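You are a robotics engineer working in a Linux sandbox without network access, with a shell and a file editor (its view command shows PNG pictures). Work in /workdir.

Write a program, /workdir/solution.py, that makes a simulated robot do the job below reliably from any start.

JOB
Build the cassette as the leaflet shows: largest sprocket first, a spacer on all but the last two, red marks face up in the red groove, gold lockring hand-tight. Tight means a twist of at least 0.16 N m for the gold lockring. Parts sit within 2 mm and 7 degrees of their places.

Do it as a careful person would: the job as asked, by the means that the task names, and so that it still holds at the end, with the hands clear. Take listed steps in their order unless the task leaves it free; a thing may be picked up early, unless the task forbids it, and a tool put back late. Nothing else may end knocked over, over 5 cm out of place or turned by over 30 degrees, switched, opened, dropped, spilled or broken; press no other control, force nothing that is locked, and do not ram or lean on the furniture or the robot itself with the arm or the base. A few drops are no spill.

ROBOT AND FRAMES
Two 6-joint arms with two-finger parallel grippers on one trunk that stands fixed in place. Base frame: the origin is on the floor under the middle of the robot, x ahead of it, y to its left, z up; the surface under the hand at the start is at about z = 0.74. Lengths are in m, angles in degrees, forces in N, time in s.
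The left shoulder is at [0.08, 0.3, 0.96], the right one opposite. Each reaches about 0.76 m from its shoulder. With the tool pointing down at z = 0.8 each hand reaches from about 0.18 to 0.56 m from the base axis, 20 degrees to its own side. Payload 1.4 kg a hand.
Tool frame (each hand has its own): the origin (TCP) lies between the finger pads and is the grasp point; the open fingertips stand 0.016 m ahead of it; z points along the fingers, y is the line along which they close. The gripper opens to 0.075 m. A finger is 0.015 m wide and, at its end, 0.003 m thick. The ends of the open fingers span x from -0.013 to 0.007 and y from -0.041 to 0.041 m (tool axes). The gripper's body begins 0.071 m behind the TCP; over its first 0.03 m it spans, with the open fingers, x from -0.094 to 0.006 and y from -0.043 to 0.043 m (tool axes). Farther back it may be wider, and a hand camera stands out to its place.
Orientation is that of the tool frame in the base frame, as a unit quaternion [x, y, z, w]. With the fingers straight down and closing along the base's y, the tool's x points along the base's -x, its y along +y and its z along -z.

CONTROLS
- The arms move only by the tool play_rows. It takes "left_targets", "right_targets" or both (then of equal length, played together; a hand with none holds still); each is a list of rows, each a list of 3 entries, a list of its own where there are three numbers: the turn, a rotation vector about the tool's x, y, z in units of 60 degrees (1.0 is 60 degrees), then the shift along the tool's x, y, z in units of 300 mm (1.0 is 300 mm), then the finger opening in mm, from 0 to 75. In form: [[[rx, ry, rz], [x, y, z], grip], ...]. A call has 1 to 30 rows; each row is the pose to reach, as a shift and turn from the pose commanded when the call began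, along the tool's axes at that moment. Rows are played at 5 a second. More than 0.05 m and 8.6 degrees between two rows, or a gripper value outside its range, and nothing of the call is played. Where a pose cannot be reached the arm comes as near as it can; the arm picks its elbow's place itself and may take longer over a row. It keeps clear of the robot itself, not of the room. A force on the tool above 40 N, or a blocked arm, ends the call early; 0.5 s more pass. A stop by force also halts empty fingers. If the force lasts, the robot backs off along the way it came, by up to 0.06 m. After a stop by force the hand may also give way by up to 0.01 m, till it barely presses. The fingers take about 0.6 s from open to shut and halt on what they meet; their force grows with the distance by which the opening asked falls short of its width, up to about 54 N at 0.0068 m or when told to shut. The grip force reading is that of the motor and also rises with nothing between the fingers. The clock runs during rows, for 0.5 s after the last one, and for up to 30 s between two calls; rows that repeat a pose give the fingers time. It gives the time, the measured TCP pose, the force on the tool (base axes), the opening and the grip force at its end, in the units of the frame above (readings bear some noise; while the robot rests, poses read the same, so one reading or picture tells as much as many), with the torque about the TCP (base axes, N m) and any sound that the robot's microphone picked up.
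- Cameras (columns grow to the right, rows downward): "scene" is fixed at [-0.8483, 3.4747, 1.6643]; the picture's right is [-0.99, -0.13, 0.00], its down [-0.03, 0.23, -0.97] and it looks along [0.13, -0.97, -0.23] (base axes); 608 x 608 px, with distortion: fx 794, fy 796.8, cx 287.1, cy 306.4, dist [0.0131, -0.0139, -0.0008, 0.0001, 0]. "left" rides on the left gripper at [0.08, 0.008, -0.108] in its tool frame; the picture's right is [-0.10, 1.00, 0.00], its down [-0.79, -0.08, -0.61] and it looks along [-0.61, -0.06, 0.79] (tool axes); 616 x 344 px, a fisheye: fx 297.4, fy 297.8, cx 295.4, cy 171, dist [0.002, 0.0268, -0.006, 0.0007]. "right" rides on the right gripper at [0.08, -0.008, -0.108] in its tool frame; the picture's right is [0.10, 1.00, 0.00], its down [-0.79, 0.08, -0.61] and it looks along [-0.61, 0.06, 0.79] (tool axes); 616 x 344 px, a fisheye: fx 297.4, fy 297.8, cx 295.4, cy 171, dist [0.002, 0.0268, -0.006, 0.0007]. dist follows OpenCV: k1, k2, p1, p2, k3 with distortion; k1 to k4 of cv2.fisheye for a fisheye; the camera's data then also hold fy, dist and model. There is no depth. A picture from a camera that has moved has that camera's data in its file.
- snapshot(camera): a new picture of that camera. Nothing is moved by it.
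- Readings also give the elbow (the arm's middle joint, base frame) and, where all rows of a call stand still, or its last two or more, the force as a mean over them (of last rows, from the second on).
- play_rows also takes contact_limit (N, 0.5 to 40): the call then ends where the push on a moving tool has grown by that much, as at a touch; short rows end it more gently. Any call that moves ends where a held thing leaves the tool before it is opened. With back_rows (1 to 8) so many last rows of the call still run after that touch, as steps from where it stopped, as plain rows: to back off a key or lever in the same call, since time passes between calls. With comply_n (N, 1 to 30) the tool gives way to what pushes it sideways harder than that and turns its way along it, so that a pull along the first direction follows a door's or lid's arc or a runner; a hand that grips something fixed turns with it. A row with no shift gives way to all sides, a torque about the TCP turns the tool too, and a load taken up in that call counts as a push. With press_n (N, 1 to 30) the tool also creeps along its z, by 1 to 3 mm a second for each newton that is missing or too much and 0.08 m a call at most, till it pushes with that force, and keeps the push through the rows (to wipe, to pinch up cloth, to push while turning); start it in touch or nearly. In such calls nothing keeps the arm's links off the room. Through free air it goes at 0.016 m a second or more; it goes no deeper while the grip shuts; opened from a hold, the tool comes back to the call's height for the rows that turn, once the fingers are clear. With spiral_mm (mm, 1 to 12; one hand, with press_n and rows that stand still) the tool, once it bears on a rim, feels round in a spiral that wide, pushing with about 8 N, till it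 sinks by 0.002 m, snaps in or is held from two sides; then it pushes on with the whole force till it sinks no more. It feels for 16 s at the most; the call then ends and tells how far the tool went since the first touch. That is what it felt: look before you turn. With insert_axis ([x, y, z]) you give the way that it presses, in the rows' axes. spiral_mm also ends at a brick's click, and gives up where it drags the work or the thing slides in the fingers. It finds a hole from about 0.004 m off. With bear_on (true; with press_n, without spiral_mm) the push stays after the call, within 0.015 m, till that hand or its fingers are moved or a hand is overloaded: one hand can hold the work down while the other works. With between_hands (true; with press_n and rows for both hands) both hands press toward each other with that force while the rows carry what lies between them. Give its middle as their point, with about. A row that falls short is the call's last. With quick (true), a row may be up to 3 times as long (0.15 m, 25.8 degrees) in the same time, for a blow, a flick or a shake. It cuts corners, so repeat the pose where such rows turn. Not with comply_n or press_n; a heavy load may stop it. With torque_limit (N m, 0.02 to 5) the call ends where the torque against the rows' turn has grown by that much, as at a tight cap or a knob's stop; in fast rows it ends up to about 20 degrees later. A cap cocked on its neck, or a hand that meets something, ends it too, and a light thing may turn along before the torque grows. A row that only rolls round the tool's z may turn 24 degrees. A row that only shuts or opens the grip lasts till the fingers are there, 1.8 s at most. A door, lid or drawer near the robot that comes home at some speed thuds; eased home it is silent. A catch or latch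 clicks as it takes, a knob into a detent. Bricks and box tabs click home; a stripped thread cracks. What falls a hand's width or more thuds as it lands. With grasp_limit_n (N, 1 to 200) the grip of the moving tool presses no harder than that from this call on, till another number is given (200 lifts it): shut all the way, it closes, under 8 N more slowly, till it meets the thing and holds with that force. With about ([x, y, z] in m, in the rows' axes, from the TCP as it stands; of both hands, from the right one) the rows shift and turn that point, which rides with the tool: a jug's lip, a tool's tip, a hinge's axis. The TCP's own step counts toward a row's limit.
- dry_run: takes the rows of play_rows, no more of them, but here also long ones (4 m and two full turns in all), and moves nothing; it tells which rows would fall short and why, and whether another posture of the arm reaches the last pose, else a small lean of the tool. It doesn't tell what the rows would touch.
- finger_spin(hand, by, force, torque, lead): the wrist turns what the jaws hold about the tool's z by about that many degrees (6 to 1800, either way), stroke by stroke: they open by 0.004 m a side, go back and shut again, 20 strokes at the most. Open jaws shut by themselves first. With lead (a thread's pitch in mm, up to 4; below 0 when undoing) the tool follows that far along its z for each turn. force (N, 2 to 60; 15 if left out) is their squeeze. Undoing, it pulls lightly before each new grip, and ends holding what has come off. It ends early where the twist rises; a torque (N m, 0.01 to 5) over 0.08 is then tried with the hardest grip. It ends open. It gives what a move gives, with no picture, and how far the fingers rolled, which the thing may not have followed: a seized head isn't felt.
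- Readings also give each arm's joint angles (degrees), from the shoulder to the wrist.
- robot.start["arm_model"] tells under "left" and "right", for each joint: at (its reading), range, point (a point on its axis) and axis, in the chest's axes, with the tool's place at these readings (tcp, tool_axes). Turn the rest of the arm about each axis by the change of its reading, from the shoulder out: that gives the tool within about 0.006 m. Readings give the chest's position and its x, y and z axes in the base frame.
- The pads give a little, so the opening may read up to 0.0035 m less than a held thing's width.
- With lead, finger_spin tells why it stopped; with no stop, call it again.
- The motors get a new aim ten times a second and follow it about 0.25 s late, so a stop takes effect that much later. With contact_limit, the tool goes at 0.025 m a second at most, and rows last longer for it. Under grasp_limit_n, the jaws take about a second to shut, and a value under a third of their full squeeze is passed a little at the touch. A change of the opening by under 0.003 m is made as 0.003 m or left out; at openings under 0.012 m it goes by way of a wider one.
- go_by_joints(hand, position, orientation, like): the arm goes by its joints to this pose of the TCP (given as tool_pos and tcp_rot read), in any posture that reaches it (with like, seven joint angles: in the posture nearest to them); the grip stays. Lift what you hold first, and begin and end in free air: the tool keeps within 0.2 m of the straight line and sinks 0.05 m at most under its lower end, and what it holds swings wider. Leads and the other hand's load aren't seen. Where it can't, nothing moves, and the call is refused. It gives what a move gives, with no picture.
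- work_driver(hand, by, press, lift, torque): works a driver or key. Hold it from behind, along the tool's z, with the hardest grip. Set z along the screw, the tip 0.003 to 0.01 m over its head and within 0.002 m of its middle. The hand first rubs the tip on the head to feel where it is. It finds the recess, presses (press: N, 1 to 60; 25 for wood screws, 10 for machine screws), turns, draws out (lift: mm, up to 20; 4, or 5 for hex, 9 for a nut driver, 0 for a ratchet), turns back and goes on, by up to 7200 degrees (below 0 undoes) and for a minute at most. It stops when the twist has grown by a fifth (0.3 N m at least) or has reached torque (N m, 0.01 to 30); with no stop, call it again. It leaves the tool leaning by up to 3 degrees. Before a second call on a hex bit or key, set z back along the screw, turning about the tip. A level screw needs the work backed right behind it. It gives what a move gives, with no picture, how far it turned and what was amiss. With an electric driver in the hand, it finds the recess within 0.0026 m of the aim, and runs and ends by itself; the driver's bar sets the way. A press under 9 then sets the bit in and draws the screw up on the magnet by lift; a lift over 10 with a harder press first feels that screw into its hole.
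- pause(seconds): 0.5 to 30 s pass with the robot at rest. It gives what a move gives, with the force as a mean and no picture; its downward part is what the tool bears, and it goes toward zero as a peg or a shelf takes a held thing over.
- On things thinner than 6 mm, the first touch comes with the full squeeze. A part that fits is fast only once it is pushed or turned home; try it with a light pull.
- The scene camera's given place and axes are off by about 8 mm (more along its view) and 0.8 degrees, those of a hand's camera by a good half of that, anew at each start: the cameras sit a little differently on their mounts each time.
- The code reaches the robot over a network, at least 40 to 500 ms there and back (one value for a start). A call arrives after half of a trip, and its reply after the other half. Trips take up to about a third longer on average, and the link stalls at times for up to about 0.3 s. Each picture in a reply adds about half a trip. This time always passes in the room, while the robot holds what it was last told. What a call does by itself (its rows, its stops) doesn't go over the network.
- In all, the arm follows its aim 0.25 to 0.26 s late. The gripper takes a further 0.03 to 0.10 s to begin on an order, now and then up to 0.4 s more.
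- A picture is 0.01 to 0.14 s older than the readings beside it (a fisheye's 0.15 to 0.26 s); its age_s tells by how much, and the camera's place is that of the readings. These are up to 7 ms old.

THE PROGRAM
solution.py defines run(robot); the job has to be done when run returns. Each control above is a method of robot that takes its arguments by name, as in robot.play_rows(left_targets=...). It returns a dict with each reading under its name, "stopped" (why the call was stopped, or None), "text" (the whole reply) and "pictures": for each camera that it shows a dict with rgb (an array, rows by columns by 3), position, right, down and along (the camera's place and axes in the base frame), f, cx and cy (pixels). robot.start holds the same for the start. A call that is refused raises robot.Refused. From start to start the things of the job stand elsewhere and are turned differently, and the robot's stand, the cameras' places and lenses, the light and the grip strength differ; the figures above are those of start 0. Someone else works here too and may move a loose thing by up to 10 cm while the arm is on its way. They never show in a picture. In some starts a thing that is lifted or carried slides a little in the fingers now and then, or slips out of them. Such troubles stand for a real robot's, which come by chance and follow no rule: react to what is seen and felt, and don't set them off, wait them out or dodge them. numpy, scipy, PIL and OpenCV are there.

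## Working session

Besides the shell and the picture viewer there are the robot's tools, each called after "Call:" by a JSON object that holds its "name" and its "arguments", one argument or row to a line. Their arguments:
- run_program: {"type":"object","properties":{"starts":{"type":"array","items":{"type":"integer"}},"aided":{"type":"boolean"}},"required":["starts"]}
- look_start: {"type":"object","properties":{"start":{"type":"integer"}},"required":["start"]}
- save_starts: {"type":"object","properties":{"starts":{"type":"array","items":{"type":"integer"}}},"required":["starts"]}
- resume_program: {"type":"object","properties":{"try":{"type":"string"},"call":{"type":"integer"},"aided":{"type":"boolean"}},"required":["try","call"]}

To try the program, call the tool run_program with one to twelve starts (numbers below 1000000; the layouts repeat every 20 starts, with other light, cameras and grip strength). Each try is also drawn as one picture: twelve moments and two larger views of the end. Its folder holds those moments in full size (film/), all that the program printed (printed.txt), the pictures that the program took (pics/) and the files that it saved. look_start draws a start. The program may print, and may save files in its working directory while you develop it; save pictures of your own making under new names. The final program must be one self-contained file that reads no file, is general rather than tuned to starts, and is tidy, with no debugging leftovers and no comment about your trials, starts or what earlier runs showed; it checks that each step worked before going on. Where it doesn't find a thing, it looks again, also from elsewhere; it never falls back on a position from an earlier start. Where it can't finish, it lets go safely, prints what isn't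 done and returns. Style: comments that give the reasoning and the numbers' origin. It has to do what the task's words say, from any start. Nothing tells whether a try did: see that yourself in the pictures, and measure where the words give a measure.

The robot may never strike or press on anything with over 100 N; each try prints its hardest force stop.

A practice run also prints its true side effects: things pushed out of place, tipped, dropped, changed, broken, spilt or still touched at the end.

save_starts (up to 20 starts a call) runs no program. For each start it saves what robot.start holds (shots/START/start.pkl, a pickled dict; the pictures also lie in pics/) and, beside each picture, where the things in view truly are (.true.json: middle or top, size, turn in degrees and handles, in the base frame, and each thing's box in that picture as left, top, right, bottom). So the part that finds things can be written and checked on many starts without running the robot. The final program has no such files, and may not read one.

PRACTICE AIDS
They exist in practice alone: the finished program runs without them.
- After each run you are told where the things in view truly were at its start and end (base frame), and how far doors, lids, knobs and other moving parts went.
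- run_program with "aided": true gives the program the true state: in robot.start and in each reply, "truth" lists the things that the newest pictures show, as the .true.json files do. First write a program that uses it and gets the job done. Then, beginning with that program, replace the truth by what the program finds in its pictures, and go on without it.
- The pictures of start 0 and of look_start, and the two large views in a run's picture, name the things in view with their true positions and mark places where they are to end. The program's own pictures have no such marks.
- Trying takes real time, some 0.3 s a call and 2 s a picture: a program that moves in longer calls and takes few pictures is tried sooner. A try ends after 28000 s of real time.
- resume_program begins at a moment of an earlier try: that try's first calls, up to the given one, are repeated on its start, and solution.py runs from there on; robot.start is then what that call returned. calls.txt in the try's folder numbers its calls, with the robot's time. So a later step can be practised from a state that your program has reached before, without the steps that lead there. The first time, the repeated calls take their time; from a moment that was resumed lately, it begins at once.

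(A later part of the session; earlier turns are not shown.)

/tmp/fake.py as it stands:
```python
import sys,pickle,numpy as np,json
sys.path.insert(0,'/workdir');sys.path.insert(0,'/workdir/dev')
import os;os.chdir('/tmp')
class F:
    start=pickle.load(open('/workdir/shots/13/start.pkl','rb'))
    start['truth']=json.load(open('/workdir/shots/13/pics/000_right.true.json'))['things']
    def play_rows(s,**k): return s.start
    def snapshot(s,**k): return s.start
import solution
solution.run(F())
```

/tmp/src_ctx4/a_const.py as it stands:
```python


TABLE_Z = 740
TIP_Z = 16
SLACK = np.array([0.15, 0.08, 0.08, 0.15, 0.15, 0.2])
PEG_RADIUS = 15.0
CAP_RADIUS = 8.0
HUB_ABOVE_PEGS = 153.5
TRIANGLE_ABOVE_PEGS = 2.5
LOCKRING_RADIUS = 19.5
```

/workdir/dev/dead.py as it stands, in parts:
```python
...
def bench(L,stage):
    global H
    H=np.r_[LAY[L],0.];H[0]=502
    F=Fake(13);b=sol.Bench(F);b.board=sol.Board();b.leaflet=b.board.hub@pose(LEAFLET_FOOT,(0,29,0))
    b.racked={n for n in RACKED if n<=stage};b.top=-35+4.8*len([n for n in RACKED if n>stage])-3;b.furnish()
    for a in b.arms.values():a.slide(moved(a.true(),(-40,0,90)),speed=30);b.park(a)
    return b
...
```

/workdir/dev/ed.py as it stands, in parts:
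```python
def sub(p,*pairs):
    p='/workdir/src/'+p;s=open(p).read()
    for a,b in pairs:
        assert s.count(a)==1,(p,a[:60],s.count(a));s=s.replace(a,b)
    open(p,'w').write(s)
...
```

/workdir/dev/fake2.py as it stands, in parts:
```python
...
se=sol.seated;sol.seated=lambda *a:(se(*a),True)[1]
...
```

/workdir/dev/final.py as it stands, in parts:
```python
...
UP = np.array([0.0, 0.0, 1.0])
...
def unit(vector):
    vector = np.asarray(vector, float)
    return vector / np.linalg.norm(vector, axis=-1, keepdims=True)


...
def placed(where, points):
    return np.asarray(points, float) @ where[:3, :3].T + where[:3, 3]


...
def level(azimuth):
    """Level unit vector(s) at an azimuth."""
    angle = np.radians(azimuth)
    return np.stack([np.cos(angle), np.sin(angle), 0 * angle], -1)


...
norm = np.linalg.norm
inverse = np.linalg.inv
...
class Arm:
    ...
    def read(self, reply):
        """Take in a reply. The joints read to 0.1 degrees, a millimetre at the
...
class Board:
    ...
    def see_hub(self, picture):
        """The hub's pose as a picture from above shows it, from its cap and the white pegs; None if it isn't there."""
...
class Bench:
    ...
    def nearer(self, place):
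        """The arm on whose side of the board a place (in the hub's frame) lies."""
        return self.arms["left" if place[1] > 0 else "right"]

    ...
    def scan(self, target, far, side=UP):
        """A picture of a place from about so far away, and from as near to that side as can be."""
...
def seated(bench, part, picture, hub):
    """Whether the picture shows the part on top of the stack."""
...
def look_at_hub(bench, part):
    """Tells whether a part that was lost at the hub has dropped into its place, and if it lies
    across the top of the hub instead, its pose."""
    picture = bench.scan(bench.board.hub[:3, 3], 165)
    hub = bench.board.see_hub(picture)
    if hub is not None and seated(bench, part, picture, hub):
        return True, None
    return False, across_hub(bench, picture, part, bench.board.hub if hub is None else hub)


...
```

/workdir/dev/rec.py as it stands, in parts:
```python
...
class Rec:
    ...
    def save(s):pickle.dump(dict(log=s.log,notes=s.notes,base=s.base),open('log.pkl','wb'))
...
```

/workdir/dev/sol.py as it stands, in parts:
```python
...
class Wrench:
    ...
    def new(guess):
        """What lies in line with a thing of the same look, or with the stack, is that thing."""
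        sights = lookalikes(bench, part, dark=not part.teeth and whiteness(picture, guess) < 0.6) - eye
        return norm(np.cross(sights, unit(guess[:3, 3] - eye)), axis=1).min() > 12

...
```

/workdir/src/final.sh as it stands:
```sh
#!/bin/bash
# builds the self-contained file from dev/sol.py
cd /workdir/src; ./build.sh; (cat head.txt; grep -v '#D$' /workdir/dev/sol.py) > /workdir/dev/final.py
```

```bash
cd /workdir; cp solution.py dev/solution_038.py; rm -rf dev/old17; cp -r src dev/old17
grep -n "^def seated" -A42 src/k_hub.py | cut -c1-170; grep -n "^def put_on" -A60 src/k_hub.py | cut -c1-170; ls runs/038_start133/pics | wc -l; ls runs/038_start133/pics | head -6; grep -n "def scan" -A28 src/i_bench.py | cut -c1-170
```

```text
128:def seated(bench, part, picture, hub):
129-    """Whether the picture shows the part on top of the stack."""
130-    seat = hub @ pose((0, 0, bench.top + part.thickness))
131-    if part.name == "lockring":
132-        return golden(picture, hub @ pose((0, 0, 8)))
133-    if not part.teeth:
134-        # All round its seat a spacer is at most half as light as the steel just outside it. Steel in the
135-        # hub's shade, which also shows along a quarter of the seat under a cocked spacer, is over 0.7.
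136-        darkest = np.min([along_ring(picture, seat, SPACER_MIDDLE + offset) for offset in (-1, 0, 1)], 0)
137-        ratio = np.percentile(darkest, 85) / lightness(picture, seat, SPACER_RADIUS + 1.8)
138-        say("SEATED", part.name, round(ratio, 2), truth(part.name))  #D
139-        return ratio < 0.62
140-    points = placed(seat, part.plain[:, :3])
141-    other = bench.other(picture.arm)
142-    covered = hidden(picture, points, other.true(), other.opening)
143-    found, support = find(picture, part.plain[~covered], seat, (1, 1, 8, 3, 3, 3), 6)
144-    note(picture, part.plain, found)  #D
145-    say("SEATED", part.name, difference(inverse(seat) @ found, np.eye(4)), round(support, 2), truth(part.name))  #D
146-    return support > 0.46 and difference(found, seat)[2] < 9 and norm(difference(found, seat)[:2]) < 3
147-
148-
149-def put_on(bench, part):
150-    """Slide a sprocket or a spacer down the hub, and see that it lies on the stack."""
151-    def entered(seen):
152-        # On a high stack the hand can't sink far enough to tell, so the picture has to.
153-        return bench.top > -11 and norm(seen[:2, 3]) < 2 and seen[2, 3] < part.thickness - 2.3
154-
155-    arm, hub = part.arm, watch(bench, part)
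156-    lag = enter(bench, part, hub, HOOKING, entered)
157-    # The fingertips reach up to 3 mm below the part, and the soft arm may aim 2 mm too low. Near
158-    # the shoulder the wrist can't hold the hand level all the way down; the part drops the rest.
159-    lowest = bench.top + (-2 if bench.top == -BODY_LENGTH else -1 if part.teeth == SMALLEST else 1)
160-    rise = next((rise for rise in np.arange(lowest, 0, 2)
161-                 if reach(arm, arm.led(over_hub(bench, part, rise), lag), 2) is not None), None)
162-    down = arm.true() if rise is None else over_hub(bench, part, rise)
163-    if rise is not None:
164-        arm.try_slide(arm.led(down, lag), speed=3)
165-    say("down", above_hub(bench, part)[2].round(1), "aim", round(lowest, 1), rise, arm.force, arm.torque)  #D
166-    back = -level(azimuth(down[:3, 2]))
167-    dip = np.cross(back, UP)
168-    bench.carry(part)
169-    if part.rim_hold:
170-        arm.set_grip(2 * part.radius + 10)
149:def put_on(bench, part):
150-    """Slide a sprocket or a spacer down the hub, and see that it lies on the stack."""
151-    def entered(seen):
152-        # On a high stack the hand can't sink far enough to tell, so the picture has to.
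153-        return bench.top > -11 and norm(seen[:2, 3]) < 2 and seen[2, 3] < part.thickness - 2.3
154-
155-    arm, hub = part.arm, watch(bench, part)
156-    lag = enter(bench, part, hub, HOOKING, entered)
157-    # The fingertips reach up to 3 mm below the part, and the soft arm may aim 2 mm too low. Near
158-    # the shoulder the wrist can't hold the hand level all the way down; the part drops the rest.
159-    lowest = bench.top + (-2 if bench.top == -BODY_LENGTH else -1 if part.teeth == SMALLEST else 1)
160-    rise = next((rise for rise in np.arange(lowest, 0, 2)
161-                 if reach(arm, arm.led(over_hub(bench, part, rise), lag), 2) is not None), None)
162-    down = arm.true() if rise is None else over_hub(bench, part, rise)
163-    if rise is not None:
164-        arm.try_slide(arm.led(down, lag), speed=3)
165-    say("down", above_hub(bench, part)[2].round(1), "aim", round(lowest, 1), rise, arm.force, arm.torque)  #D
166-    back = -level(azimuth(down[:3, 2]))
167-    dip = np.cross(back, UP)
168-    bench.carry(part)
169-    if part.rim_hold:
170-        arm.set_grip(2 * part.radius + 10)
171-        away = [moved(down, 15 * back + 12 * UP), moved(down, 80 * back + (20 - lowest) * UP)]
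172-    else:
173-        # The lower finger is drawn out from under the sprocket, sloping down so as not to lift it.
174-        arm.set_grip(7)
175-        away = [leaned(arm, moved(down, 26 * back, 6 * dip, placed(down, (0, 0, TIP_Z))), dip)]
176-        away.append(leaned(arm, moved(away[0], 45 * back + 20 * UP, 10 * dip), dip))
177-    arm.slide(away[0], speed=4)
178-    arm.slide(away[1], speed=10)
179-    if not seated(bench, part, bench.other(arm).look(), hub):
180-        raise Trouble(f"the {part.name} isn't seen on the stack")
181-
182-
183-class Wrench:
184-    """A dipping hand that turns the lockring clockwise, stroke by stroke, swinging round the hub's axis."""
185-
186-    def __init__(self, bench, part):
187-        self.bench, self.part, self.arm = bench, part, bench.nearer(part.peg)
188-        self.wide = 2 * part.radius + 15
189-        self.start = None               # the tool's pose at the flange of a ring that isn't screwed in yet
190-        self.axis = self.heading = self.sweep = None
191-        self.top = None                 # the tool's pose with the fingertips on the ring's top face
192-        self.turned = 0
193-
194-    def take_stand(self, axis, start):
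195-        self.axis, self.start, self.heading = axis, start, azimuth(start[:3, 2])
196-        self.top = moved(start, (self.part.rim_hold[0] + self.part.rim_hold[1] - self.turned / 360 * THREAD_PITCH) * UP)
197-        self.sweep = self.heading - hub_headings(self.bench, self.arm)[1]
198-
199-    def set_on(self, bench, part):
200-        """Set the held ring into the hub's thread and give it a first stroke."""
201-        self.arm = arm = part.arm
202-        lag = enter(bench, part, watch(bench, part), STIRRING, lambda seen: norm(seen[:2, 3]) < 1.7)
203-        arm.slide(arm.led(over_hub(bench, part, -7), lag), speed=4)
204-        bench.park(bench.other(arm))
205-        self.take_stand(bench.board.hub[:3, 3], over_hub(bench, part, -1))
206-        self.stroke(self.start)
207-        # Aiming 18 mm higher is a pull of about 4 N, well under the weight of the hub.
208-        turned = arm.true()
209-        arm.slide(moved(turned, 18 * UP), speed=5)
804
000_left.json
000_left.png
000_right.json
000_right.png
000_scene.json
000_scene.png
143:    def scan(self, target, far, side=UP):
144-        """A picture of a place from about so far away, and from as near to that side as can be."""
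145-        arm = self.nearer(placed(inverse(self.board.hub), target))
146-        other = self.other(arm)
147-        arm.grip = other.grip = 0
148-        self.park(other)
149-        others = spheres(other, other.joints)
150-        posture = watching_posture(self.room, arm, target, others, others, far, side=side)
151-        sight = (arm.true(posture) @ arm.mount)[:3, 3] - target  #D
152-        say("scan", target, round(np.degrees(np.arccos(unit(sight) @ side))), round(norm(sight)))  #D
153-        self.room.travel(arm, posture)
154-        return arm.look()
155-
156-    # --- moving the board
157-
158-    def shift_board(self, distance):
159-        """Slide the board along x, each hand holding the nearest rack on its side from above."""
160-        board, starts, way = self.board, {}, np.array([np.sign(distance), 0, 0])
161-        for arm in self.arms.values():
162-            rack = min((mark for mark in board.marks.values() if self.nearer(mark) is arm), key=lambda mark: mark[0])
163-            tips = placed(self.floor(), (rack[0], rack[1], 7))
164-            tool = frame(tips + TIP_Z * UP, -UP, -arm.outward * board.hub[:3, 1])
165-            arm.grip = RACK_THICKNESS + 24
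166-            self.go(arm, moved(tool, 95 * UP))
167-            arm.slide(arm.led(moved(tool, 20 * UP)), speed=12)
168-            arm.lower_to(tool, 2.5)
169-            arm.set_grip(0)
170-            say("holds", arm.opening, arm.squeeze, difference(arm.true(), tool))  #D
171-            if abs(arm.opening - RACK_THICKNESS) > 6:
```

```bash
cd /workdir; ls runs/038_start133/pics/*.png | wc -l; ls runs/038_start133/pics/*.png | sed 's/.*\///;s/.png//' | tr '\n' ' ' | cut -c1-2600; echo; cat runs/038_start133/pics/000_left.json; echo; grep -n "class Picture" -A40 src/c_pic.py | cut -c1-150; grep -n "^def find" -A28 src/d_fit.py | cut -c1-160;  grep -n "^def matched" -A28 src/d_fit.py | cut -c1-160
```

```text
402
000_left 000_right 000_scene 005_left 007_left 012_right 015_right 017_left 020_left 022_left 024_left 027_left 030_left 032_left 035_left 039_left 042_left 049_right 051_right 054_right 056_right 059_right 061_right 064_right 066_right 070_right 073_right 080_left 095_left 098_left 1002_left 1006_right 1008_right 1012_left 1015_left 1019_right 1023_left 1027_right 1031_left 1035_right 1039_left 1043_right 1045_right 1049_left 1051_left 1053_left 1057_right 1062_left 1066_right 1070_left 1074_right 1078_left 1082_right 1084_right 1088_left 1090_left 1092_left 1096_right 1100_left 1104_right 1108_left 110_right 1113_right 1117_left 1121_right 1123_right 1127_left 1129_left 1133_right 1137_left 1141_right 1145_left 1149_right 114_right 1153_left 1157_right 1159_right 1164_left 1166_left 1170_right 1174_left 1178_right 117_right 1182_left 1186_right 1190_left 1194_right 1196_right 1200_left 1202_left 1206_right 1210_left 1214_right 1219_left 1223_right 1227_left 1231_right 1233_right 1237_left 1239_left 123_right 1243_right 1247_left 1251_right 1255_left 1259_right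 125_left 1263_left 1267_right 1269_right 1274_left 1276_left 1280_right 1284_left 1288_right 1292_left 1296_right 1300_left 1304_right 1306_right 1310_left 1312_left 1316_right 1320_left 1324_right 1328_left 1333_right 1337_left 1341_right 1343_right 1347_left 1349_left 1351_left 1355_right 1359_left 1363_right 1367_left 1371_right 1375_left 1379_right 1381_right 1385_left 1387_left 1389_left 1394_right 1398_left 139_right 1402_right 1406_left 1410_right 1414_left 1418_right 1420_right 1424_left 1426_left 1428_left 142_right 1432_right 1436_left 1440_right 1444_left 1448_right 144_right 1452_left 1456_right 1459_right 1463_left 1465_left 1469_right 1473_left 1477_right 1481_left 1485_right 1489_left 1493_right 1495_right 1499_left 1501_left 1503_left 1507_right 150_right 1511_left 1515_right 1519_left 1523_right 1528_left 152_right 1532_right 1534_right 166_left 169_left 172_left 178_left 185_right 187_right 198_left 201_left 204_left 209_left 211_left 224_right 227_right 230_right 234_right 237_right 242_right 244_left 258_right 261_right 263_right 268_right 270_right 284_left 287_left 290_left 295_left 302_right 304_right 315_left 317_left 319_left 321_left 323_left 325_left 328_left 330_left 332_left 335_left 337_left 342_left 344_left 357_right 361_right 364_right 369_right 371_left 384_right 387_right 389_right 394_right 396_right 409_left 412_left 416_left 421_left 427_left 429_left 431_left 436_right 440_left 444_right 448_left 453_right 457_left 461_right 463_right 467_left 470_left 472_l

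{"position": [0.3176, 0.3087, 0.9887], "right": [0.1002, 0.9949, 0.0085], "down": [0.7807, -0.084, 0.6193], "along": [0.6169, -0.0554, -0.7851], "f": 297.4, "cx": 295.4, "cy": 171.0, "fy": 297.8, "dist": [0.002, 0.0268, -0.006, 0.0007], "model": "fisheye", "age_s": 0.187}
11:class Picture:
12-    """A fisheye picture, with the camera's place corrected by the arm's known errors."""
13-
14-    def __init__(self, arm, data):
15-        self.arm, self.joints = arm, arm.joints.copy()
16-        self.rgb = data["rgb"].astype(np.float32)
17-        self.given_focal = np.array([data["f"], data["fy"]])
18-        self.centre = np.array([data["cx"], data["cy"]])
19-        self.bend = np.r_[np.array(data["dist"])[::-1], 1]
20-        self.read_tool = camera_pose(data) @ inverse(arm.given_mount)
21-        self.directions = {}
22-        self.correct()
23-
24-    def correct(self, slack=0):
25-        arm = self.arm
26-        self.focal = self.given_focal * arm.focal
27-        true = arm.tool(self.joints + arm.errors(self.joints) + slack)
28-        self.tool = true @ inverse(arm.tool(self.joints)) @ self.read_tool
29-        self.camera = self.tool @ arm.mount
30-
31-    def project(self, points):
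32-        """Pixels of points in the base frame (the model of cv2.fisheye)."""
33-        local = (points - self.camera[:3, 3]) @ self.camera[:3, :3]
34-        off_axis = np.maximum(norm(local[..., :2], axis=-1, keepdims=True), 1e-9)
35-        angle = np.arctan2(off_axis, local[..., 2:])
36-        return self.centre + self.focal * local[..., :2] / off_axis * angle * np.polyval(self.bend, angle ** 2)
37-
38-    def rays(self, pixels):
39-        flat = (np.asarray(pixels, float) - self.centre) / self.focal
40-        angle = bent = np.maximum(norm(flat, axis=-1, keepdims=True), 1e-9)
41-        for _ in range(6):
42-            angle = bent / np.polyval(self.bend, angle ** 2)
43-        return np.concatenate([flat / bent * np.sin(angle), np.cos(angle)], -1) @ self.camera[:3, :3].T
44-
45-    def on_level(self, pixels, height):
46-        """Where the pixels' rays meet a level plane; rays that don't go down end far away."""
47-        rays, eye = self.rays(pixels), self.camera[:3, 3]
48-        return eye + rays * (eye[2] - height) / np.maximum(-rays[..., 2:], 1e-3)
49-
50-    def inside(self, pixels, border=4):
51-        size = np.array(self.rgb.shape[1::-1])
119:def find(picture, outline, guess, spread, reach_pixels=12, spans=(3, 2, 1.5, 1.5)):
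120-    """Like `fit`, for a thing that may show some pixels away from where it is expected."""
121-    if picture.inside(picture.project(placed(guess, outline[:, :3]))).sum() < 8:
122-        return guess, 0.0
123-    return fit([(picture, outline)], guess, spread, slid(picture, outline, guess, reach_pixels)[0], spans)
124-
125-
126-def matched(picture, outline, where, span):
127-    """Score (0 to 1) and pose of the best shift across the line of sight, by up to `span` pixels.
128-    Unlike `slid` it copes with teeth that are more than a few pixels off."""
129-    pixels, normals = outline_in(picture, outline, where)
130-    seen = picture.inside(pixels, -span)
131-    if seen.sum() < 0.3 * len(outline):
132-        return 0.0, where
133-    spots = pixels[seen].round().astype(int)
134-    corner, size = spots.min(0), np.ptp(spots, axis=0) + 1
135-    angles = 2 * np.arctan2(normals[seen, 1], normals[seen, 0])
136-    pattern = np.zeros((size[1], size[0], 2), np.float32)
137-    np.add.at(pattern, tuple((spots - corner).T[::-1]), np.c_[np.cos(angles), np.sin(angles)] / len(outline))
138-    window = cv2.warpAffine(picture.edge_directions()[..., 1:], np.c_[np.eye(2), span - corner],
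139-                            tuple((size + 2 * span).tolist()))
140-    _, score, _, place = cv2.minMaxLoc(cv2.matchTemplate(window, pattern, cv2.TM_CCORR))
141-    return score, onto_pixel(picture, where, outline[:, :3].mean(0), shift=np.subtract(place, span))
142-
143-
144-def hunt(picture, outline, guesses, span, spread):
145-    """Score and pose of the best fit that begins at one of many guesses."""
146-    starts = sorted((matched(picture, outline, guess, span) for guess in guesses), key=lambda start: -start[0])
147-    poses = [fit([(picture, outline)], start, spread)[0] for _, start in starts[:4]]
126:def matched(picture, outline, where, span):
127-    """Score (0 to 1) and pose of the best shift across the line of sight, by up to `span` pixels.
128-    Unlike `slid` it copes with teeth that are more than a few pixels off."""
129-    pixels, normals = outline_in(picture, outline, where)
130-    seen = picture.inside(pixels, -span)
131-    if seen.sum() < 0.3 * len(outline):
132-        return 0.0, where
133-    spots = pixels[seen].round().astype(int)
134-    corner, size = spots.min(0), np.ptp(spots, axis=0) + 1
135-    angles = 2 * np.arctan2(normals[seen, 1], normals[seen, 0])
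136-    pattern = np.zeros((size[1], size[0], 2), np.float32)
137-    np.add.at(pattern, tuple((spots - corner).T[::-1]), np.c_[np.cos(angles), np.sin(angles)] / len(outline))
138-    window = cv2.warpAffine(picture.edge_directions()[..., 1:], np.c_[np.eye(2), span - corner],
139-                            tuple((size + 2 * span).tolist()))
140-    _, score, _, place = cv2.minMaxLoc(cv2.matchTemplate(window, pattern, cv2.TM_CCORR))
141-    return score, onto_pixel(picture, where, outline[:, :3].mean(0), shift=np.subtract(place, span))
142-
143-
144-def hunt(picture, outline, guesses, span, spread):
145-    """Score and pose of the best fit that begins at one of many guesses."""
146-    starts = sorted((matched(picture, outline, guess, span) for guess in guesses), key=lambda start: -start[0])
147-    poses = [fit([(picture, outline)], start, spread)[0] for _, start in starts[:4]]
148-    return max((matched(picture, outline, where, 0) for where in poses), key=lambda result: result[0])
149-
150-
151-def smooth_rings(picture, outline, floor, low, high):
152-    """Likely poses of a ring that lies flat on the floor, between two corners of it, the likeliest first."""
153-    guesses = [floor @ pose((x, y, 0)) for x in range(low[0], high[0], 18) for y in range(low[1], high[1], 18)]
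154-    results = [matched(picture, outline, guess, 13) for guess in guesses]
```

```bash
cd /workdir; python - <<'E'
from PIL import Image,ImageDraw
P='runs/038_start133/pics/'
names=['421_left','427_left','429_left','431_left','1012_left','1015_left']
W=Image.new('RGB',(616*2,344*3))
for i,n in enumerate(names):
    im=Image.open(P+n+'.png').convert('RGB');ImageDraw.Draw(im).text((5,5),n,fill='yellow');W.paste(im,(616*(i%2),344*(i//2)))
W.save('view/s133.png')
E
grep -n "def see_hub" -A36 src/g_survey.py | cut -c1-160; grep -n "^def fit" -A48 src/d_fit.py | cut -c1-160
```

```text
218:    def see_hub(self, picture):
219-        """The hub's pose as a picture from above shows it, from its cap and the white pegs; None if it isn't there."""
220-        discs = np.vstack([circle(PEG_RADIUS, 0, 24, 1, middle=peg) for peg in self.pegs])
221-        hub, support = find(picture, discs, self.hub, (4, 4, 1.5, 0.7, 0.7, 1.5), 12, (5, 3, 2, 1.5))
222-        cap, cap_support = find(picture, circle(CAP_RADIUS, 0, 32, 1), hub, (3, 3, 4, 0.01, 0.01, 0.01), 10)
223-        hub = onto_pixel(picture, hub, (0, 0, 0), picture.project(cap[:3, 3]))
224-        say("see_hub", difference(hub, self.hub), round(support, 2), round(cap_support, 2), difference(cap, hub)[2].round(1))  #D
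225-        # The stack and the hands hide many of the pegs.
226-        if support < 0.25 or cap_support < 0.7:
227-            return None
228-        if not self.groove_seen:
229-            # One of the flange's 16 light spoke holes is in line with the groove; they
230-            # give its direction far better than the triangle does.
231-            angles = np.arange(0, 360, 1.5)
232-            shades = picture.sample(picture.project(placed(hub, 25.67 * level(angles) - 40.6 * UP))[None])[0].sum(1)
233-            turn = pose(turn=np.degrees(np.angle(shades @ np.exp(16j * np.radians(angles)))) / 16 * UP)
234-            say("yaw", azimuth(turn[:3, 0]))  #D
235-            hub, self.hub, self.groove_seen = hub @ turn, self.hub @ turn, True
236-            for place in [*self.pegs, *self.marks.values(), self.lockring, self.triangle]:
237-                place[:] = placed(inverse(turn), place)
238-        return hub
239-
240-
241-def find_mount(arm, opened, shut):
242-    """Where the camera truly sits on the hand, from the dark fingers against a light background.
243-
244-    The shut fingers give the direction to their tips, the open ones the distance."""
245-    views = [(opened, finger_outline(OPEN)), (shut, finger_outline(0))]
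246-    opened.camera = shut.camera = arm.given_mount
247-    tips = pose((0, 0, TIP_Z))
248-    aligned, _ = slid(*views[1], np.eye(4), 35)
249-    sight = unit(placed(aligned, RIDGE[0]) - arm.given_mount[:3, 3])
250-    starts = [moved(aligned, sight * depth) for depth in np.arange(-30, 31.0)]
251-    start = max(starts, key=lambda where: Edges(*views[0], where, 2.5).trust.sum())
252-    views = [(picture, outline - np.r_[tips[:3, 3], np.zeros(7)]) for picture, outline in views]
253-    where, support = fit(views, tips, (6, 4, 6, 0.4, 0.4, 0.4), start @ tips, (8, 6, 4, 3, 2, 1.5))
254-    if support > 0.7:
93:def fit(views, guess, spread, start=None, spans=(3, 2, 1.5, 1.5)):
94-    """Pose at which outlines lie on the edges of pictures, and the share of them that does.
95-
96-    `views` lists (picture, outline). `spread` tells how far the guess may be off:
97-    mm along and degrees about its own axes. The search begins at `start`."""
98-    spread = np.asarray(spread, float)
99-    change = np.zeros(6) if start is None else difference(inverse(guess) @ start, np.eye(4))
100-    for span in spans:
101-        edges = [Edges(picture, outline, guess @ pose(change[:3], change[3:]), span) for picture, outline in views]
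102-        trust = np.concatenate([found.trust for found in edges])
103-        if len(trust) < 8:
104-            return guess, 0.0
105-
106-        def misses(values):
107-            return np.concatenate([found.misses(guess @ pose(values[:3], values[3:])) for found in edges])
108-
109-        miss = misses(change)
110-        slopes = np.stack([misses(change + 0.01 * step) - miss for step in np.eye(6)], 1) / 0.01
111-        for _ in range(3):
112-            weights = trust / (1 + (miss / (0.4 * span)) ** 2) ** 2 / 0.5 ** 2      # an edge is good to half a pixel
113-            system = slopes.T @ (weights[:, None] * slopes) + np.diag(spread ** -2)
114-            change = change - np.linalg.solve(system, slopes.T @ (weights * miss) + change / spread ** 2)
115-            miss = misses(change)
116-    return guess @ pose(change[:3], change[3:]), np.mean((trust > 0) & (abs(miss) < 0.7))
117-
118-
119-def find(picture, outline, guess, spread, reach_pixels=12, spans=(3, 2, 1.5, 1.5)):
120-    """Like `fit`, for a thing that may show some pixels away from where it is expected."""
121-    if picture.inside(picture.project(placed(guess, outline[:, :3]))).sum() < 8:
122-        return guess, 0.0
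123-    return fit([(picture, outline)], guess, spread, slid(picture, outline, guess, reach_pixels)[0], spans)
124-
125-
126-def matched(picture, outline, where, span):
127-    """Score (0 to 1) and pose of the best shift across the line of sight, by up to `span` pixels.
128-    Unlike `slid` it copes with teeth that are more than a few pixels off."""
129-    pixels, normals = outline_in(picture, outline, where)
130-    seen = picture.inside(pixels, -span)
131-    if seen.sum() < 0.3 * len(outline):
132-        return 0.0, where
133-    spots = pixels[seen].round().astype(int)
134-    corner, size = spots.min(0), np.ptp(spots, axis=0) + 1
135-    angles = 2 * np.arctan2(normals[seen, 1], normals[seen, 0])
136-    pattern = np.zeros((size[1], size[0], 2), np.float32)
137-    np.add.at(pattern, tuple((spots - corner).T[::-1]), np.c_[np.cos(angles), np.sin(angles)] / len(outline))
138-    window = cv2.warpAffine(picture.edge_directions()[..., 1:], np.c_[np.eye(2), span - corner],
139-                            tuple((size + 2 * span).tolist()))
140-    _, score, _, place = cv2.minMaxLoc(cv2.matchTemplate(window, pattern, cv2.TM_CCORR))
141-    return score, onto_pixel(picture, where, outline[:, :3].mean(0), shift=np.subtract(place, span))
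```

View /workdir/view/s133.png

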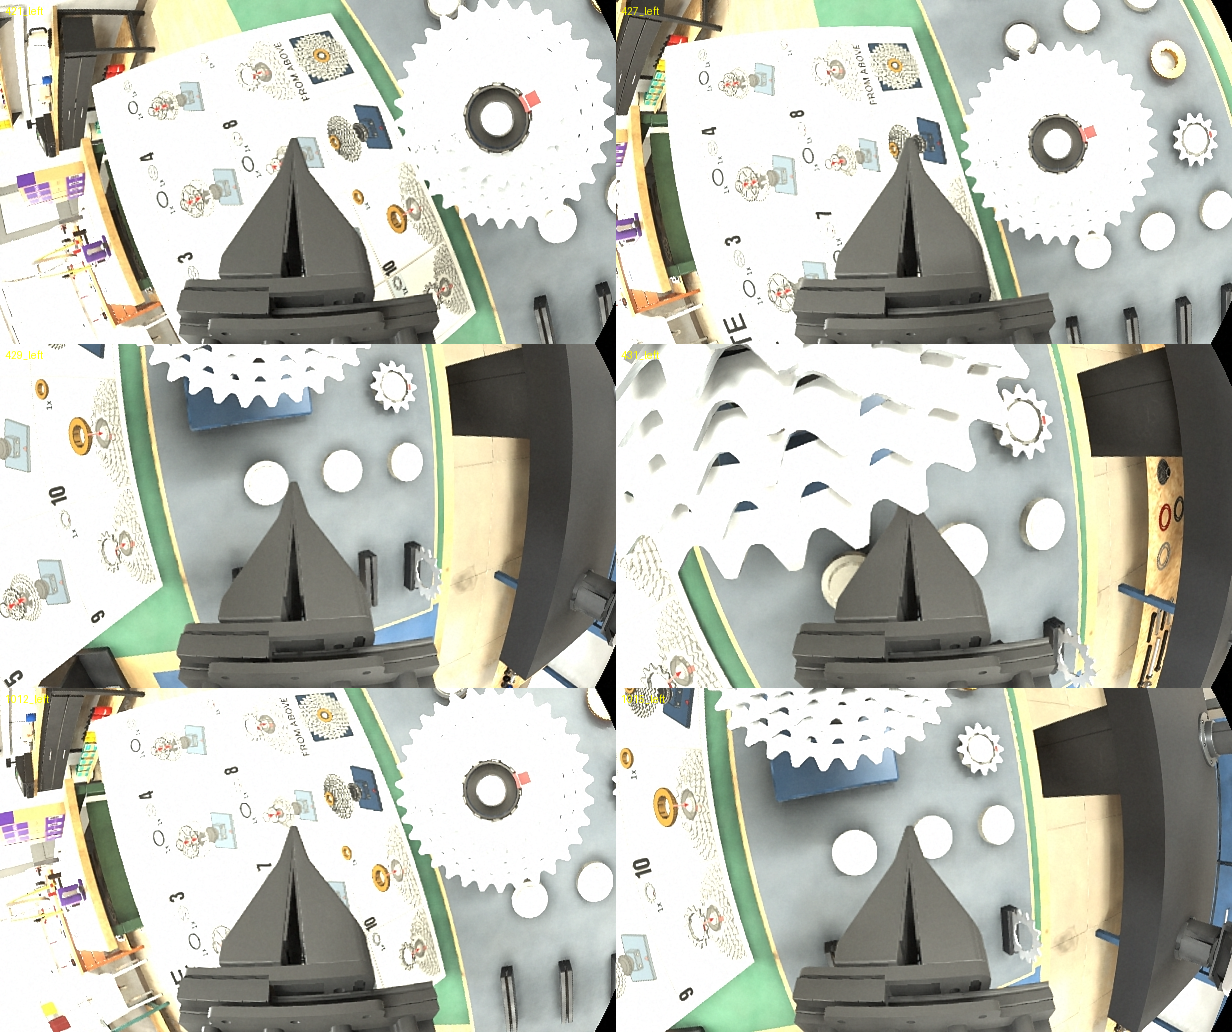

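```bash
cd /workdir; grep -n "MARK\|SPACER_" src/a_const.py | cut -c1-170; grep -n "def red_spots" -A16 src/c_pic.py | cut -c1-170; grep -n "^def along_ring" -A12 src/*.py | cut -c1-190;  grep -n "^def watch(" -A28 src/k_hub.py | cut -c1-170; grep -n "def nearer" -A4 src/i_bench.py; ls runs/038_start129/pics/*.png | sed 's/.*\///;s/.png//' | sort -n | tr '\n' ' ' | cut -c1-1900; python - <<'E'
from PIL import Image,ImageDraw
P='runs/038_start133/pics/'
names=['371_left','396_right','344_left','342_left']
W=Image.new('RGB',(616*2,344*2))
for i,n in enumerate(names):
    im=Image.open(P+n+'.png').convert('RGB');ImageDraw.Draw(im).text((5,5),n,fill='yellow');W.paste(im,(616*(i%2),344*(i//2)))
W.save('view/s133b.png')
E
```

```text
17:MARK_RADIUS, SMALLEST_MARK_RADIUS = 20.7, 18.4
18:SPACER_RADIUS, SPACER_MIDDLE, SPACER_BORE, SPACER_THICKNESS = 21.0, 19.3, 17.6, 3.0
90:    def red_spots(self):
91-        """Middle (pixel) of each small red patch, and the mean colour round it."""
92-        redness, spots = self.redness(), []
93-        for rim in self.rims(redness > 0.2, 4):
94-            (left, top), (right, bottom) = rim.min(0) - 2, rim.max(0) + 3
95-            if max(right - left, bottom - top) < 45 and redness[top:bottom, left:right].max() > 0.28:
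96-                weight = np.clip(redness[top:bottom, left:right] - 0.08, 0, None) * self.rgb[top:bottom, left:right, 0]
97-                rows, columns = np.mgrid[top:bottom, left:right]
98-                middle = np.array([(weight * columns).sum(), (weight * rows).sum()]) / weight.sum()
99-                around = middle + (rim - middle) + 4 * unit(rim - middle + 1e-6)
100-                spots.append((middle, np.median(self.sample(around[None])[0], axis=0)))
101-        return spots
102-
103-    def round_patches(self, image, levels, height, radius, tolerance, roundness=0.06):
104-        """Middles (pixels) of patches that, laid on the level plane, are circles of about that radius."""
105-        found = []
106-        for threshold in levels:
src/h_parts.py:144:def along_ring(picture, where, radius, image=None):
src/h_parts.py-145-    """The lightness, or the values of another image, along a circle round a pose's z axis."""
src/h_parts.py-146-    values = picture.sample(picture.project(placed(where, radius * level(np.arange(0, 360, 10))))[None], image)
src/h_parts.py-147-    return values.reshape(36, -1).mean(1)
src/h_parts.py-148-
src/h_parts.py-149-
src/h_parts.py-150-def lightness(picture, where, radius):
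src/h_parts.py-151-    return np.median(along_ring(picture, where, radius))
src/h_parts.py-152-
src/h_parts.py-153-
src/h_parts.py-154-def golden(picture, where):
src/h_parts.py-155-    return np.median(along_ring(picture, where, 15.5, picture.goldness())) > 0.3
45:def watch(bench, part):
46-    """Bring the part beside the hub and the free hand's camera over it; returns the hub's pose as that camera sees it."""
47-    arm, board = part.arm, bench.board
48-    eye = bench.other(arm)
49-    eye.grip = 0
50-    bench.park(eye)
51-    bench.go(arm, in_reach(arm, moved(over_hub(bench, part, 25), (-15, (part.radius + 65) * arm.outward, 0))), 12, 25)
52-    # In case the robot has halted the hands as too near each other, the watching one stands farther off after a mishap.
53-    margin = MARGIN + 8 * min(part.mishaps, 3)
54-    for _ in range(3):
55-        steps = [(2, 0, 0, 0), (25, 0, 0, 0), (bench.top, 0, 0, 0), (-8, 3, 0, 6), (-8, 0, 0, -6)]
56-        postures = np.array([posture_for(arm, in_reach(arm, over_hub(bench, part, *step))) for step in steps] + [arm.joints])
57-        busy = spheres(arm, postures, part.spheres())
58-        posture = watching_posture(bench.room, eye, board.hub[:3, 3], spheres(arm, postures[0]), busy, margin=margin)
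59-        sight = (eye.true(posture) @ eye.mount)[:3, 3] - board.hub[:3, 3]  #D
60-        say("watch", posture, round(np.degrees(np.arccos(unit(sight)[2]))), round(norm(sight)))  #D
61-        bench.room.travel(eye, posture, 18)
62-        hub = board.see_hub(eye.look())
63-        if hub is not None:
64-            return hub
65-        bench.refind_board(eye)
66-    raise Trouble("the hub wasn't seen")
67-
68-
69-def see_held(bench, part, hub, loose=False):
70-    """The held part's pose in the hub's frame, or None if the free hand's camera doesn't show it."""
71-    arm = part.arm
72-    expected, picture = hub @ inverse(bench.board.hub) @ part.in_hand(), bench.other(arm).look()
73-    tool, spread = expected @ part.grip, (3, 3, 1.5, 2, 2, 4 if part.teeth else 0.01)
29:    def nearer(self, place):
30-        """The arm on whose side of the board a place (in the hub's frame) lies."""
31-        return self.arms["left" if place[1] > 0 else "right"]
32-
33-    def floor(self):
000_left 000_right 000_scene 005_left 007_left 012_right 015_right 017_left 020_left 022_left 024_left 027_left 029_left 032_left 034_left 038_left 041_left 048_right 050_right 052_right 055_right 057_right 060_right 062_right 065_right 069_right 072_right 121_right 123_right 128_left 144_left 146_left 159_right 163_right 166_right 172_right 174_left 189_right 192_right 194_right 200_right 202_right 216_left 219_left 222_left 227_left 230_right 242_left 245_left 247_left 252_left 254_left 268_right 271_right 274_right 280_right 282_left 296_right 299_right 301_right 306_right 308_right 321_left 324_left 327_left 332_left 339_right 341_right 352_left 356_left 358_left 363_left 365_left 378_right 381_right 384_right 389_right 392_left 412_right 415_right 417_right 422_right 424_right 437_left 440_left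 443_left 448_left 450_right 466_left 469_left 471_left 476_left 479_left 493_right 496_right 500_right 505_right 509_left 519_right 522_right 526_right 531_right 536_right 546_left 549_left 553_left 768_right 770_right 
```

View /workdir/view/s133b.png

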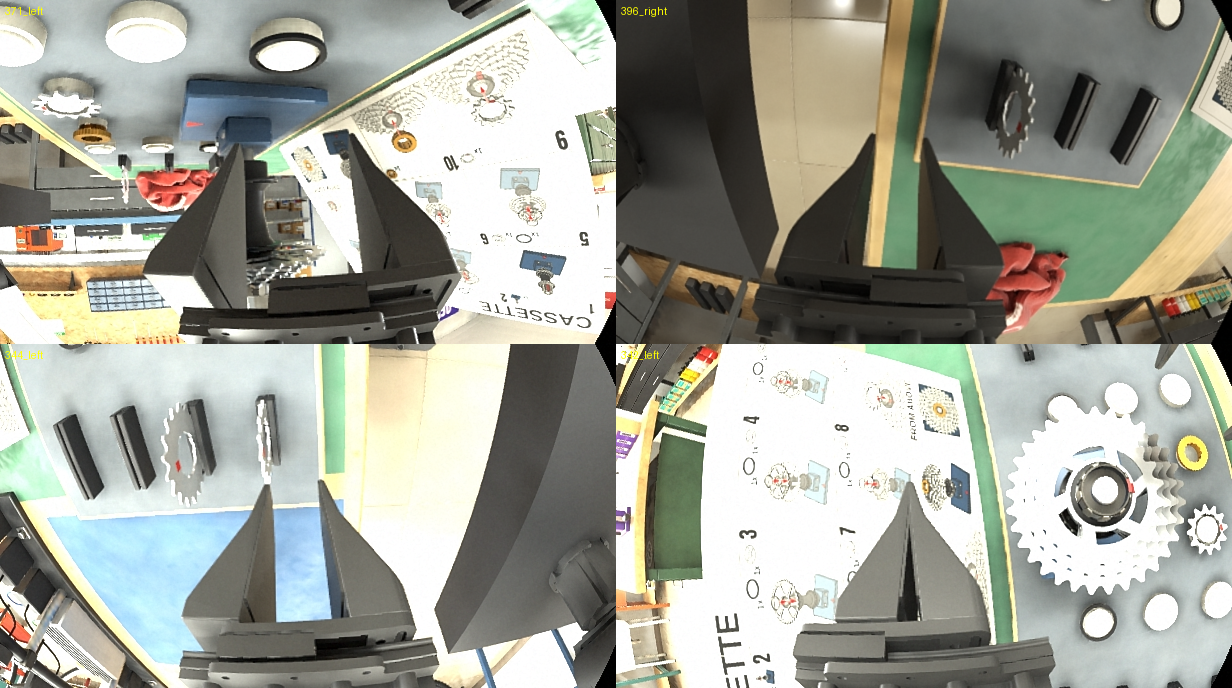

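```bash
cd /workdir; PYTHONPATH=/workdir/dev python - <<'E'
from ed import *
sub('i_bench.py',('''    def scan(self, target, far, side=UP):
        """A picture of a place from about so far away, and from as near to that side as can be."""
        arm = self.nearer(placed(inverse(self.board.hub), target))
''','''    def scan(self, target, far, side=UP, arm=None):
        """A picture of a place from about so far away, and from as near to that side as can be."""
        arm = arm or self.nearer(placed(inverse(self.board.hub), target))
'''))
sub('l_rescue.py',('''    picture = bench.scan(bench.board.hub[:3, 3], 165)
    hub = bench.board.see_hub(picture)
    if hub is not None and seated(bench, part, picture, hub):
        return True, None
''','''    # Steel that mirrors the light washes out in a bright picture, teeth and all. So both cameras have a look,
    # and when that has been tried, they look from some 15 degrees aside as well.
    for arm in list(bench.arms.values())[::1 if part.mishaps % 2 else -1]:
        aside = 0.27 * (part.mishaps % 3 == 2) * level(bench.room.random.uniform(0, 360))
        picture = bench.scan(bench.board.hub[:3, 3], 165, unit(UP + aside), arm)
        hub = bench.board.see_hub(picture)
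        if hub is not None and seated(bench, part, picture, hub):
            return True, None
'''))
E
src/build.sh; src/final.sh; python dev/names.py dev/final.py; diff dev/solution_038.py dev/final.py; grep -n "^def watching_posture" -A32 src/*.py | cut -c1-180 | sed 's/^src.[a-z_]*.py.//'; cat dev/fake2.py | head -60
```

```text
unused globals {'run'}
unused attrs set() methods {'__init__'}
1485c1485
<     def scan(self, target, far, side=UP):
---
>     def scan(self, target, far, side=UP, arm=None):
1487c1487
<         arm = self.nearer(placed(inverse(self.board.hub), target))
---
>         arm = arm or self.nearer(placed(inverse(self.board.hub), target))
2111,2114c2111,2118
<     picture = bench.scan(bench.board.hub[:3, 3], 165)
<     hub = bench.board.see_hub(picture)
<     if hub is not None and seated(bench, part, picture, hub):
<         return True, None
---
>     # Steel that mirrors the light washes out in a bright picture, teeth and all. So both cameras have a look,
>     # and when that has been tried, they look from some 15 degrees aside as well.
>     for arm in list(bench.arms.values())[::1 if part.mishaps % 2 else -1]:
>         aside = 0.27 * (part.mishaps % 3 == 2) * level(bench.room.random.uniform(0, 360))
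>         picture = bench.scan(bench.board.hub[:3, 3], 165, unit(UP + aside), arm)
>         hub = bench.board.see_hub(picture)
>         if hub is not None and seated(bench, part, picture, hub):
>             return True, None
179:def watching_posture(room, arm, target, holding, busy, far=150, margin=MARGIN, side=UP):
180-    """A posture from which the arm's camera looks steeply down on the target, past the spheres
181-    `holding` of the other arm and clear of all those, `busy`, that it will pass through.
182-    Found by sampling round the best so far."""
183-    middles, radii = holding
184-    # The search begins with the camera on top of the hand, looking down.
185-    mean, spread = np.array([15, 52, 48, 40, 65, 108.0]), np.full(6, 15.0)
186-    for _ in range(14):
187-        joints = np.clip(mean + spread * room.random.normal(size=(250, 6)), arm.low + 3, arm.high - 3)
188-        cameras = arm.true(joints) @ arm.mount
189-        sight = target - cameras[:, :3, 3]
190-        distance, ray = norm(sight, axis=1), unit(sight)
191-        right, down, along = np.einsum("ni,nij->jn", ray, cameras[:, :3, :3])
192-        sideways, downward = np.degrees(np.arctan2(right, along)), np.degrees(np.arcsin(down))
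193-        # The line of sight ends short of the fingers that hold the part.
194-        line = target - ray[:, None] * np.array([45, 70, 95, 120, 150])[:, None]
195-        free = (norm(line[:, :, None] - middles, axis=3) - radii).min((1, 2))
196-        cost = (np.degrees(np.arccos(-ray @ side)) + abs(distance - far) / 6
197-                # The picture spans 55 degrees to a side and 32 up; the hand's own fingers fill its lower middle.
198-                + 3 * np.clip(abs(sideways) - 40, 0, None) + 3 * np.clip(-downward - 17, 0, None)
199-                + 3 * np.clip(downward + 19 - 0.9 * abs(sideways), 0, None)
200-                + 2 * np.clip(10 - free, 0, None) + 2 * np.clip((22, margin, 0) - room.gaps(arm, joints, busy), 0, None).sum(1))
201-        best = joints[np.argsort(cost)[:20]]
202-        mean, spread = best.mean(0), 1.25 * best.std(0) + 0.3
203-    return best[0]
"""Fake robot with stubbed vision for offline checks of solution.py: fake2.py LAYOUT"""
import sys,os;sys.path[:0]=['/workdir','/workdir/dev']
from fake import *;import sol,solution
from dbg import LAY,RACK
if hasattr(solution,'Bench') and solution.Bench is not sol.Bench:sol=solution
L=sys.argv[1] if len(sys.argv)>1 else 'C';H=np.r_[LAY[L],0.];B=[]
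def init(s,A,P):
    s.hub=pose(H+(0,0,919));s.marks={t:np.array([x,y,z+20.7-919]) for t,(x,y,z) in RACK.items()};s.lockring=np.array([-145,-42,768-919.]);s.triangle=np.array([-40,0,-151.])
    s.pegs=[np.array([x,y,-153.5]) for x,y in[(x,y) for x in(-155,-80,-5) for y in(122,-122)]+[(-145,42)]];B.append(s)
sol.Board.__init__=init;sol.Board.refind=lambda s,p:True;sol.Board.see_hub=lambda s,p:s.hub
sol.matched=lambda p,o,g,s:(1-abs(g[2,3]-767)/100,g);sol.find_mount=lambda *a:1;sol.find=lambda p,o,g,*a,**k:(g,1.);sol.fit=lambda v,g,*a,**k:(g,1.)
sol.along_ring=lambda p,w,r,image=None:np.full(36,200. if r<12 or r>20.5 else 20.)
M12=[18.4];S=[0];TOP=[0]
sg=sol.Arm.try_slide
def sg2(a,*g,**k):
    if len(g)==12:M12[0]=-18.4
    if sys._getframe(2).f_code.co_name=='set_on' and k.get('speed')==5:return True
    r=sg(a,*g,**k)
    if 'torque_limit' in k:S[0]+=1;return S[0]<16
    return r
sol.Arm.try_slide=sg2
se=sol.seated;sol.seated=lambda *a:(se(*a),True)[1]
sol.Picture.red_spots=lambda p:[(p.project(placed(B[0].hub,m)),np.zeros(3)) for m in list(B[0].marks.values())+[B[0].pegs[-1]+(M12[0],0,1.5)]]
F=Fake(13);rep=F.rep;W=dict(left=1.4,right=1.4)
def rep2():
    r=rep()
    for h in F.g:
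        g=F.g[h];T=F.cmd[h]
        if g>1:W[h]=None
        elif W[h] is None:W[h]=(1.4 if T[2,3]>790 else 13) if abs(T[1,3]-H[1])>160 else 36
        r[h+'_opening']=((g+3 if 30<g<40 else g) if g>1 else W[h])/1000;r[h+'_finger_force']=30*(r[h+'_opening']*1000>g+.5)
        r[h+'_ft_torque']=[0,0,.5*(S[0]>15)]
    return r
F.rep=rep2
os.chdir('/tmp');solution.run(F)
```

```bash
cd /workdir; cp dev/final.py solution.py; python - <<'E'
s=open('dev/fake2.py').read()
s=s.replace("se=sol.seated;sol.seated=lambda *a:(se(*a),True)[1]","""se=sol.seated;N={};KEEP=[]
def se2(b,p,pic,hub):
    se(b,p,pic,hub);KEEP.append(p);N[id(p)]=N.get(id(p),0)+1
    if p.name=='lockring' or p.teeth not in(32,21,16,12) and len(KEEP)%3:return True
    if N[id(p)]==1 and p.teeth in(21,12):p.mishaps=1
    s=(pic.camera[:3,3]-hub[:3,3]);print(p.name,N[id(p)],pic.arm.side,round(np.degrees(np.arccos(s[2]/np.linalg.norm(s)))),round(np.linalg.norm(s)))
    return N[id(p)]>2
sol.seated=se2""")
open('dev/fake6.py','w').write(s)
E
(timeout 400 python dev/fake6.py D > /tmp/D.txt 2>&1) & (timeout 400 python dev/fake6.py B > /tmp/B.txt 2>&1); wait; tail -32 /tmp/D.txt; tail -3 /tmp/B.txt
```

```text
32-tooth sprocket 1 right 1 174
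Trying again: the 32-tooth sprocket isn't seen on the stack.
32-tooth sprocket 2 left 0 168
32-tooth sprocket 3 right 1 166
spacer 1 left 12 199
Trying again: the spacer isn't seen on the stack.
spacer 1 right 25 159
Trying again: the spacer isn't seen on the stack.
21-tooth sprocket 1 left 0 180
Trying again: the 21-tooth sprocket isn't seen on the stack.
21-tooth sprocket 2 right 14 165
21-tooth sprocket 3 left 14 161
18-tooth sprocket 1 right 2 151
Trying again: the 18-tooth sprocket isn't seen on the stack.
16-tooth sprocket 1 left 1 146
Trying again: the 16-tooth sprocket isn't seen on the stack.
16-tooth sprocket 2 left 1 158
16-tooth sprocket 3 right 1 168
spacer 1 left 13 192
Trying again: the spacer isn't seen on the stack.
12-tooth sprocket 1 right 24 164
Trying again: the 12-tooth sprocket isn't seen on the stack.
12-tooth sprocket 2 right 14 161
12-tooth sprocket 3 left 15 165
The cassette is built and its lockring is tight.
12-tooth sprocket 2 right 15 166
12-tooth sprocket 3 left 16 166
The cassette is built and its lockring is tight.
```

```bash
cd /workdir; cp solution.py dev/solution_039.py; cmp solution.py dev/final.py && echo same
```

```text
same
```

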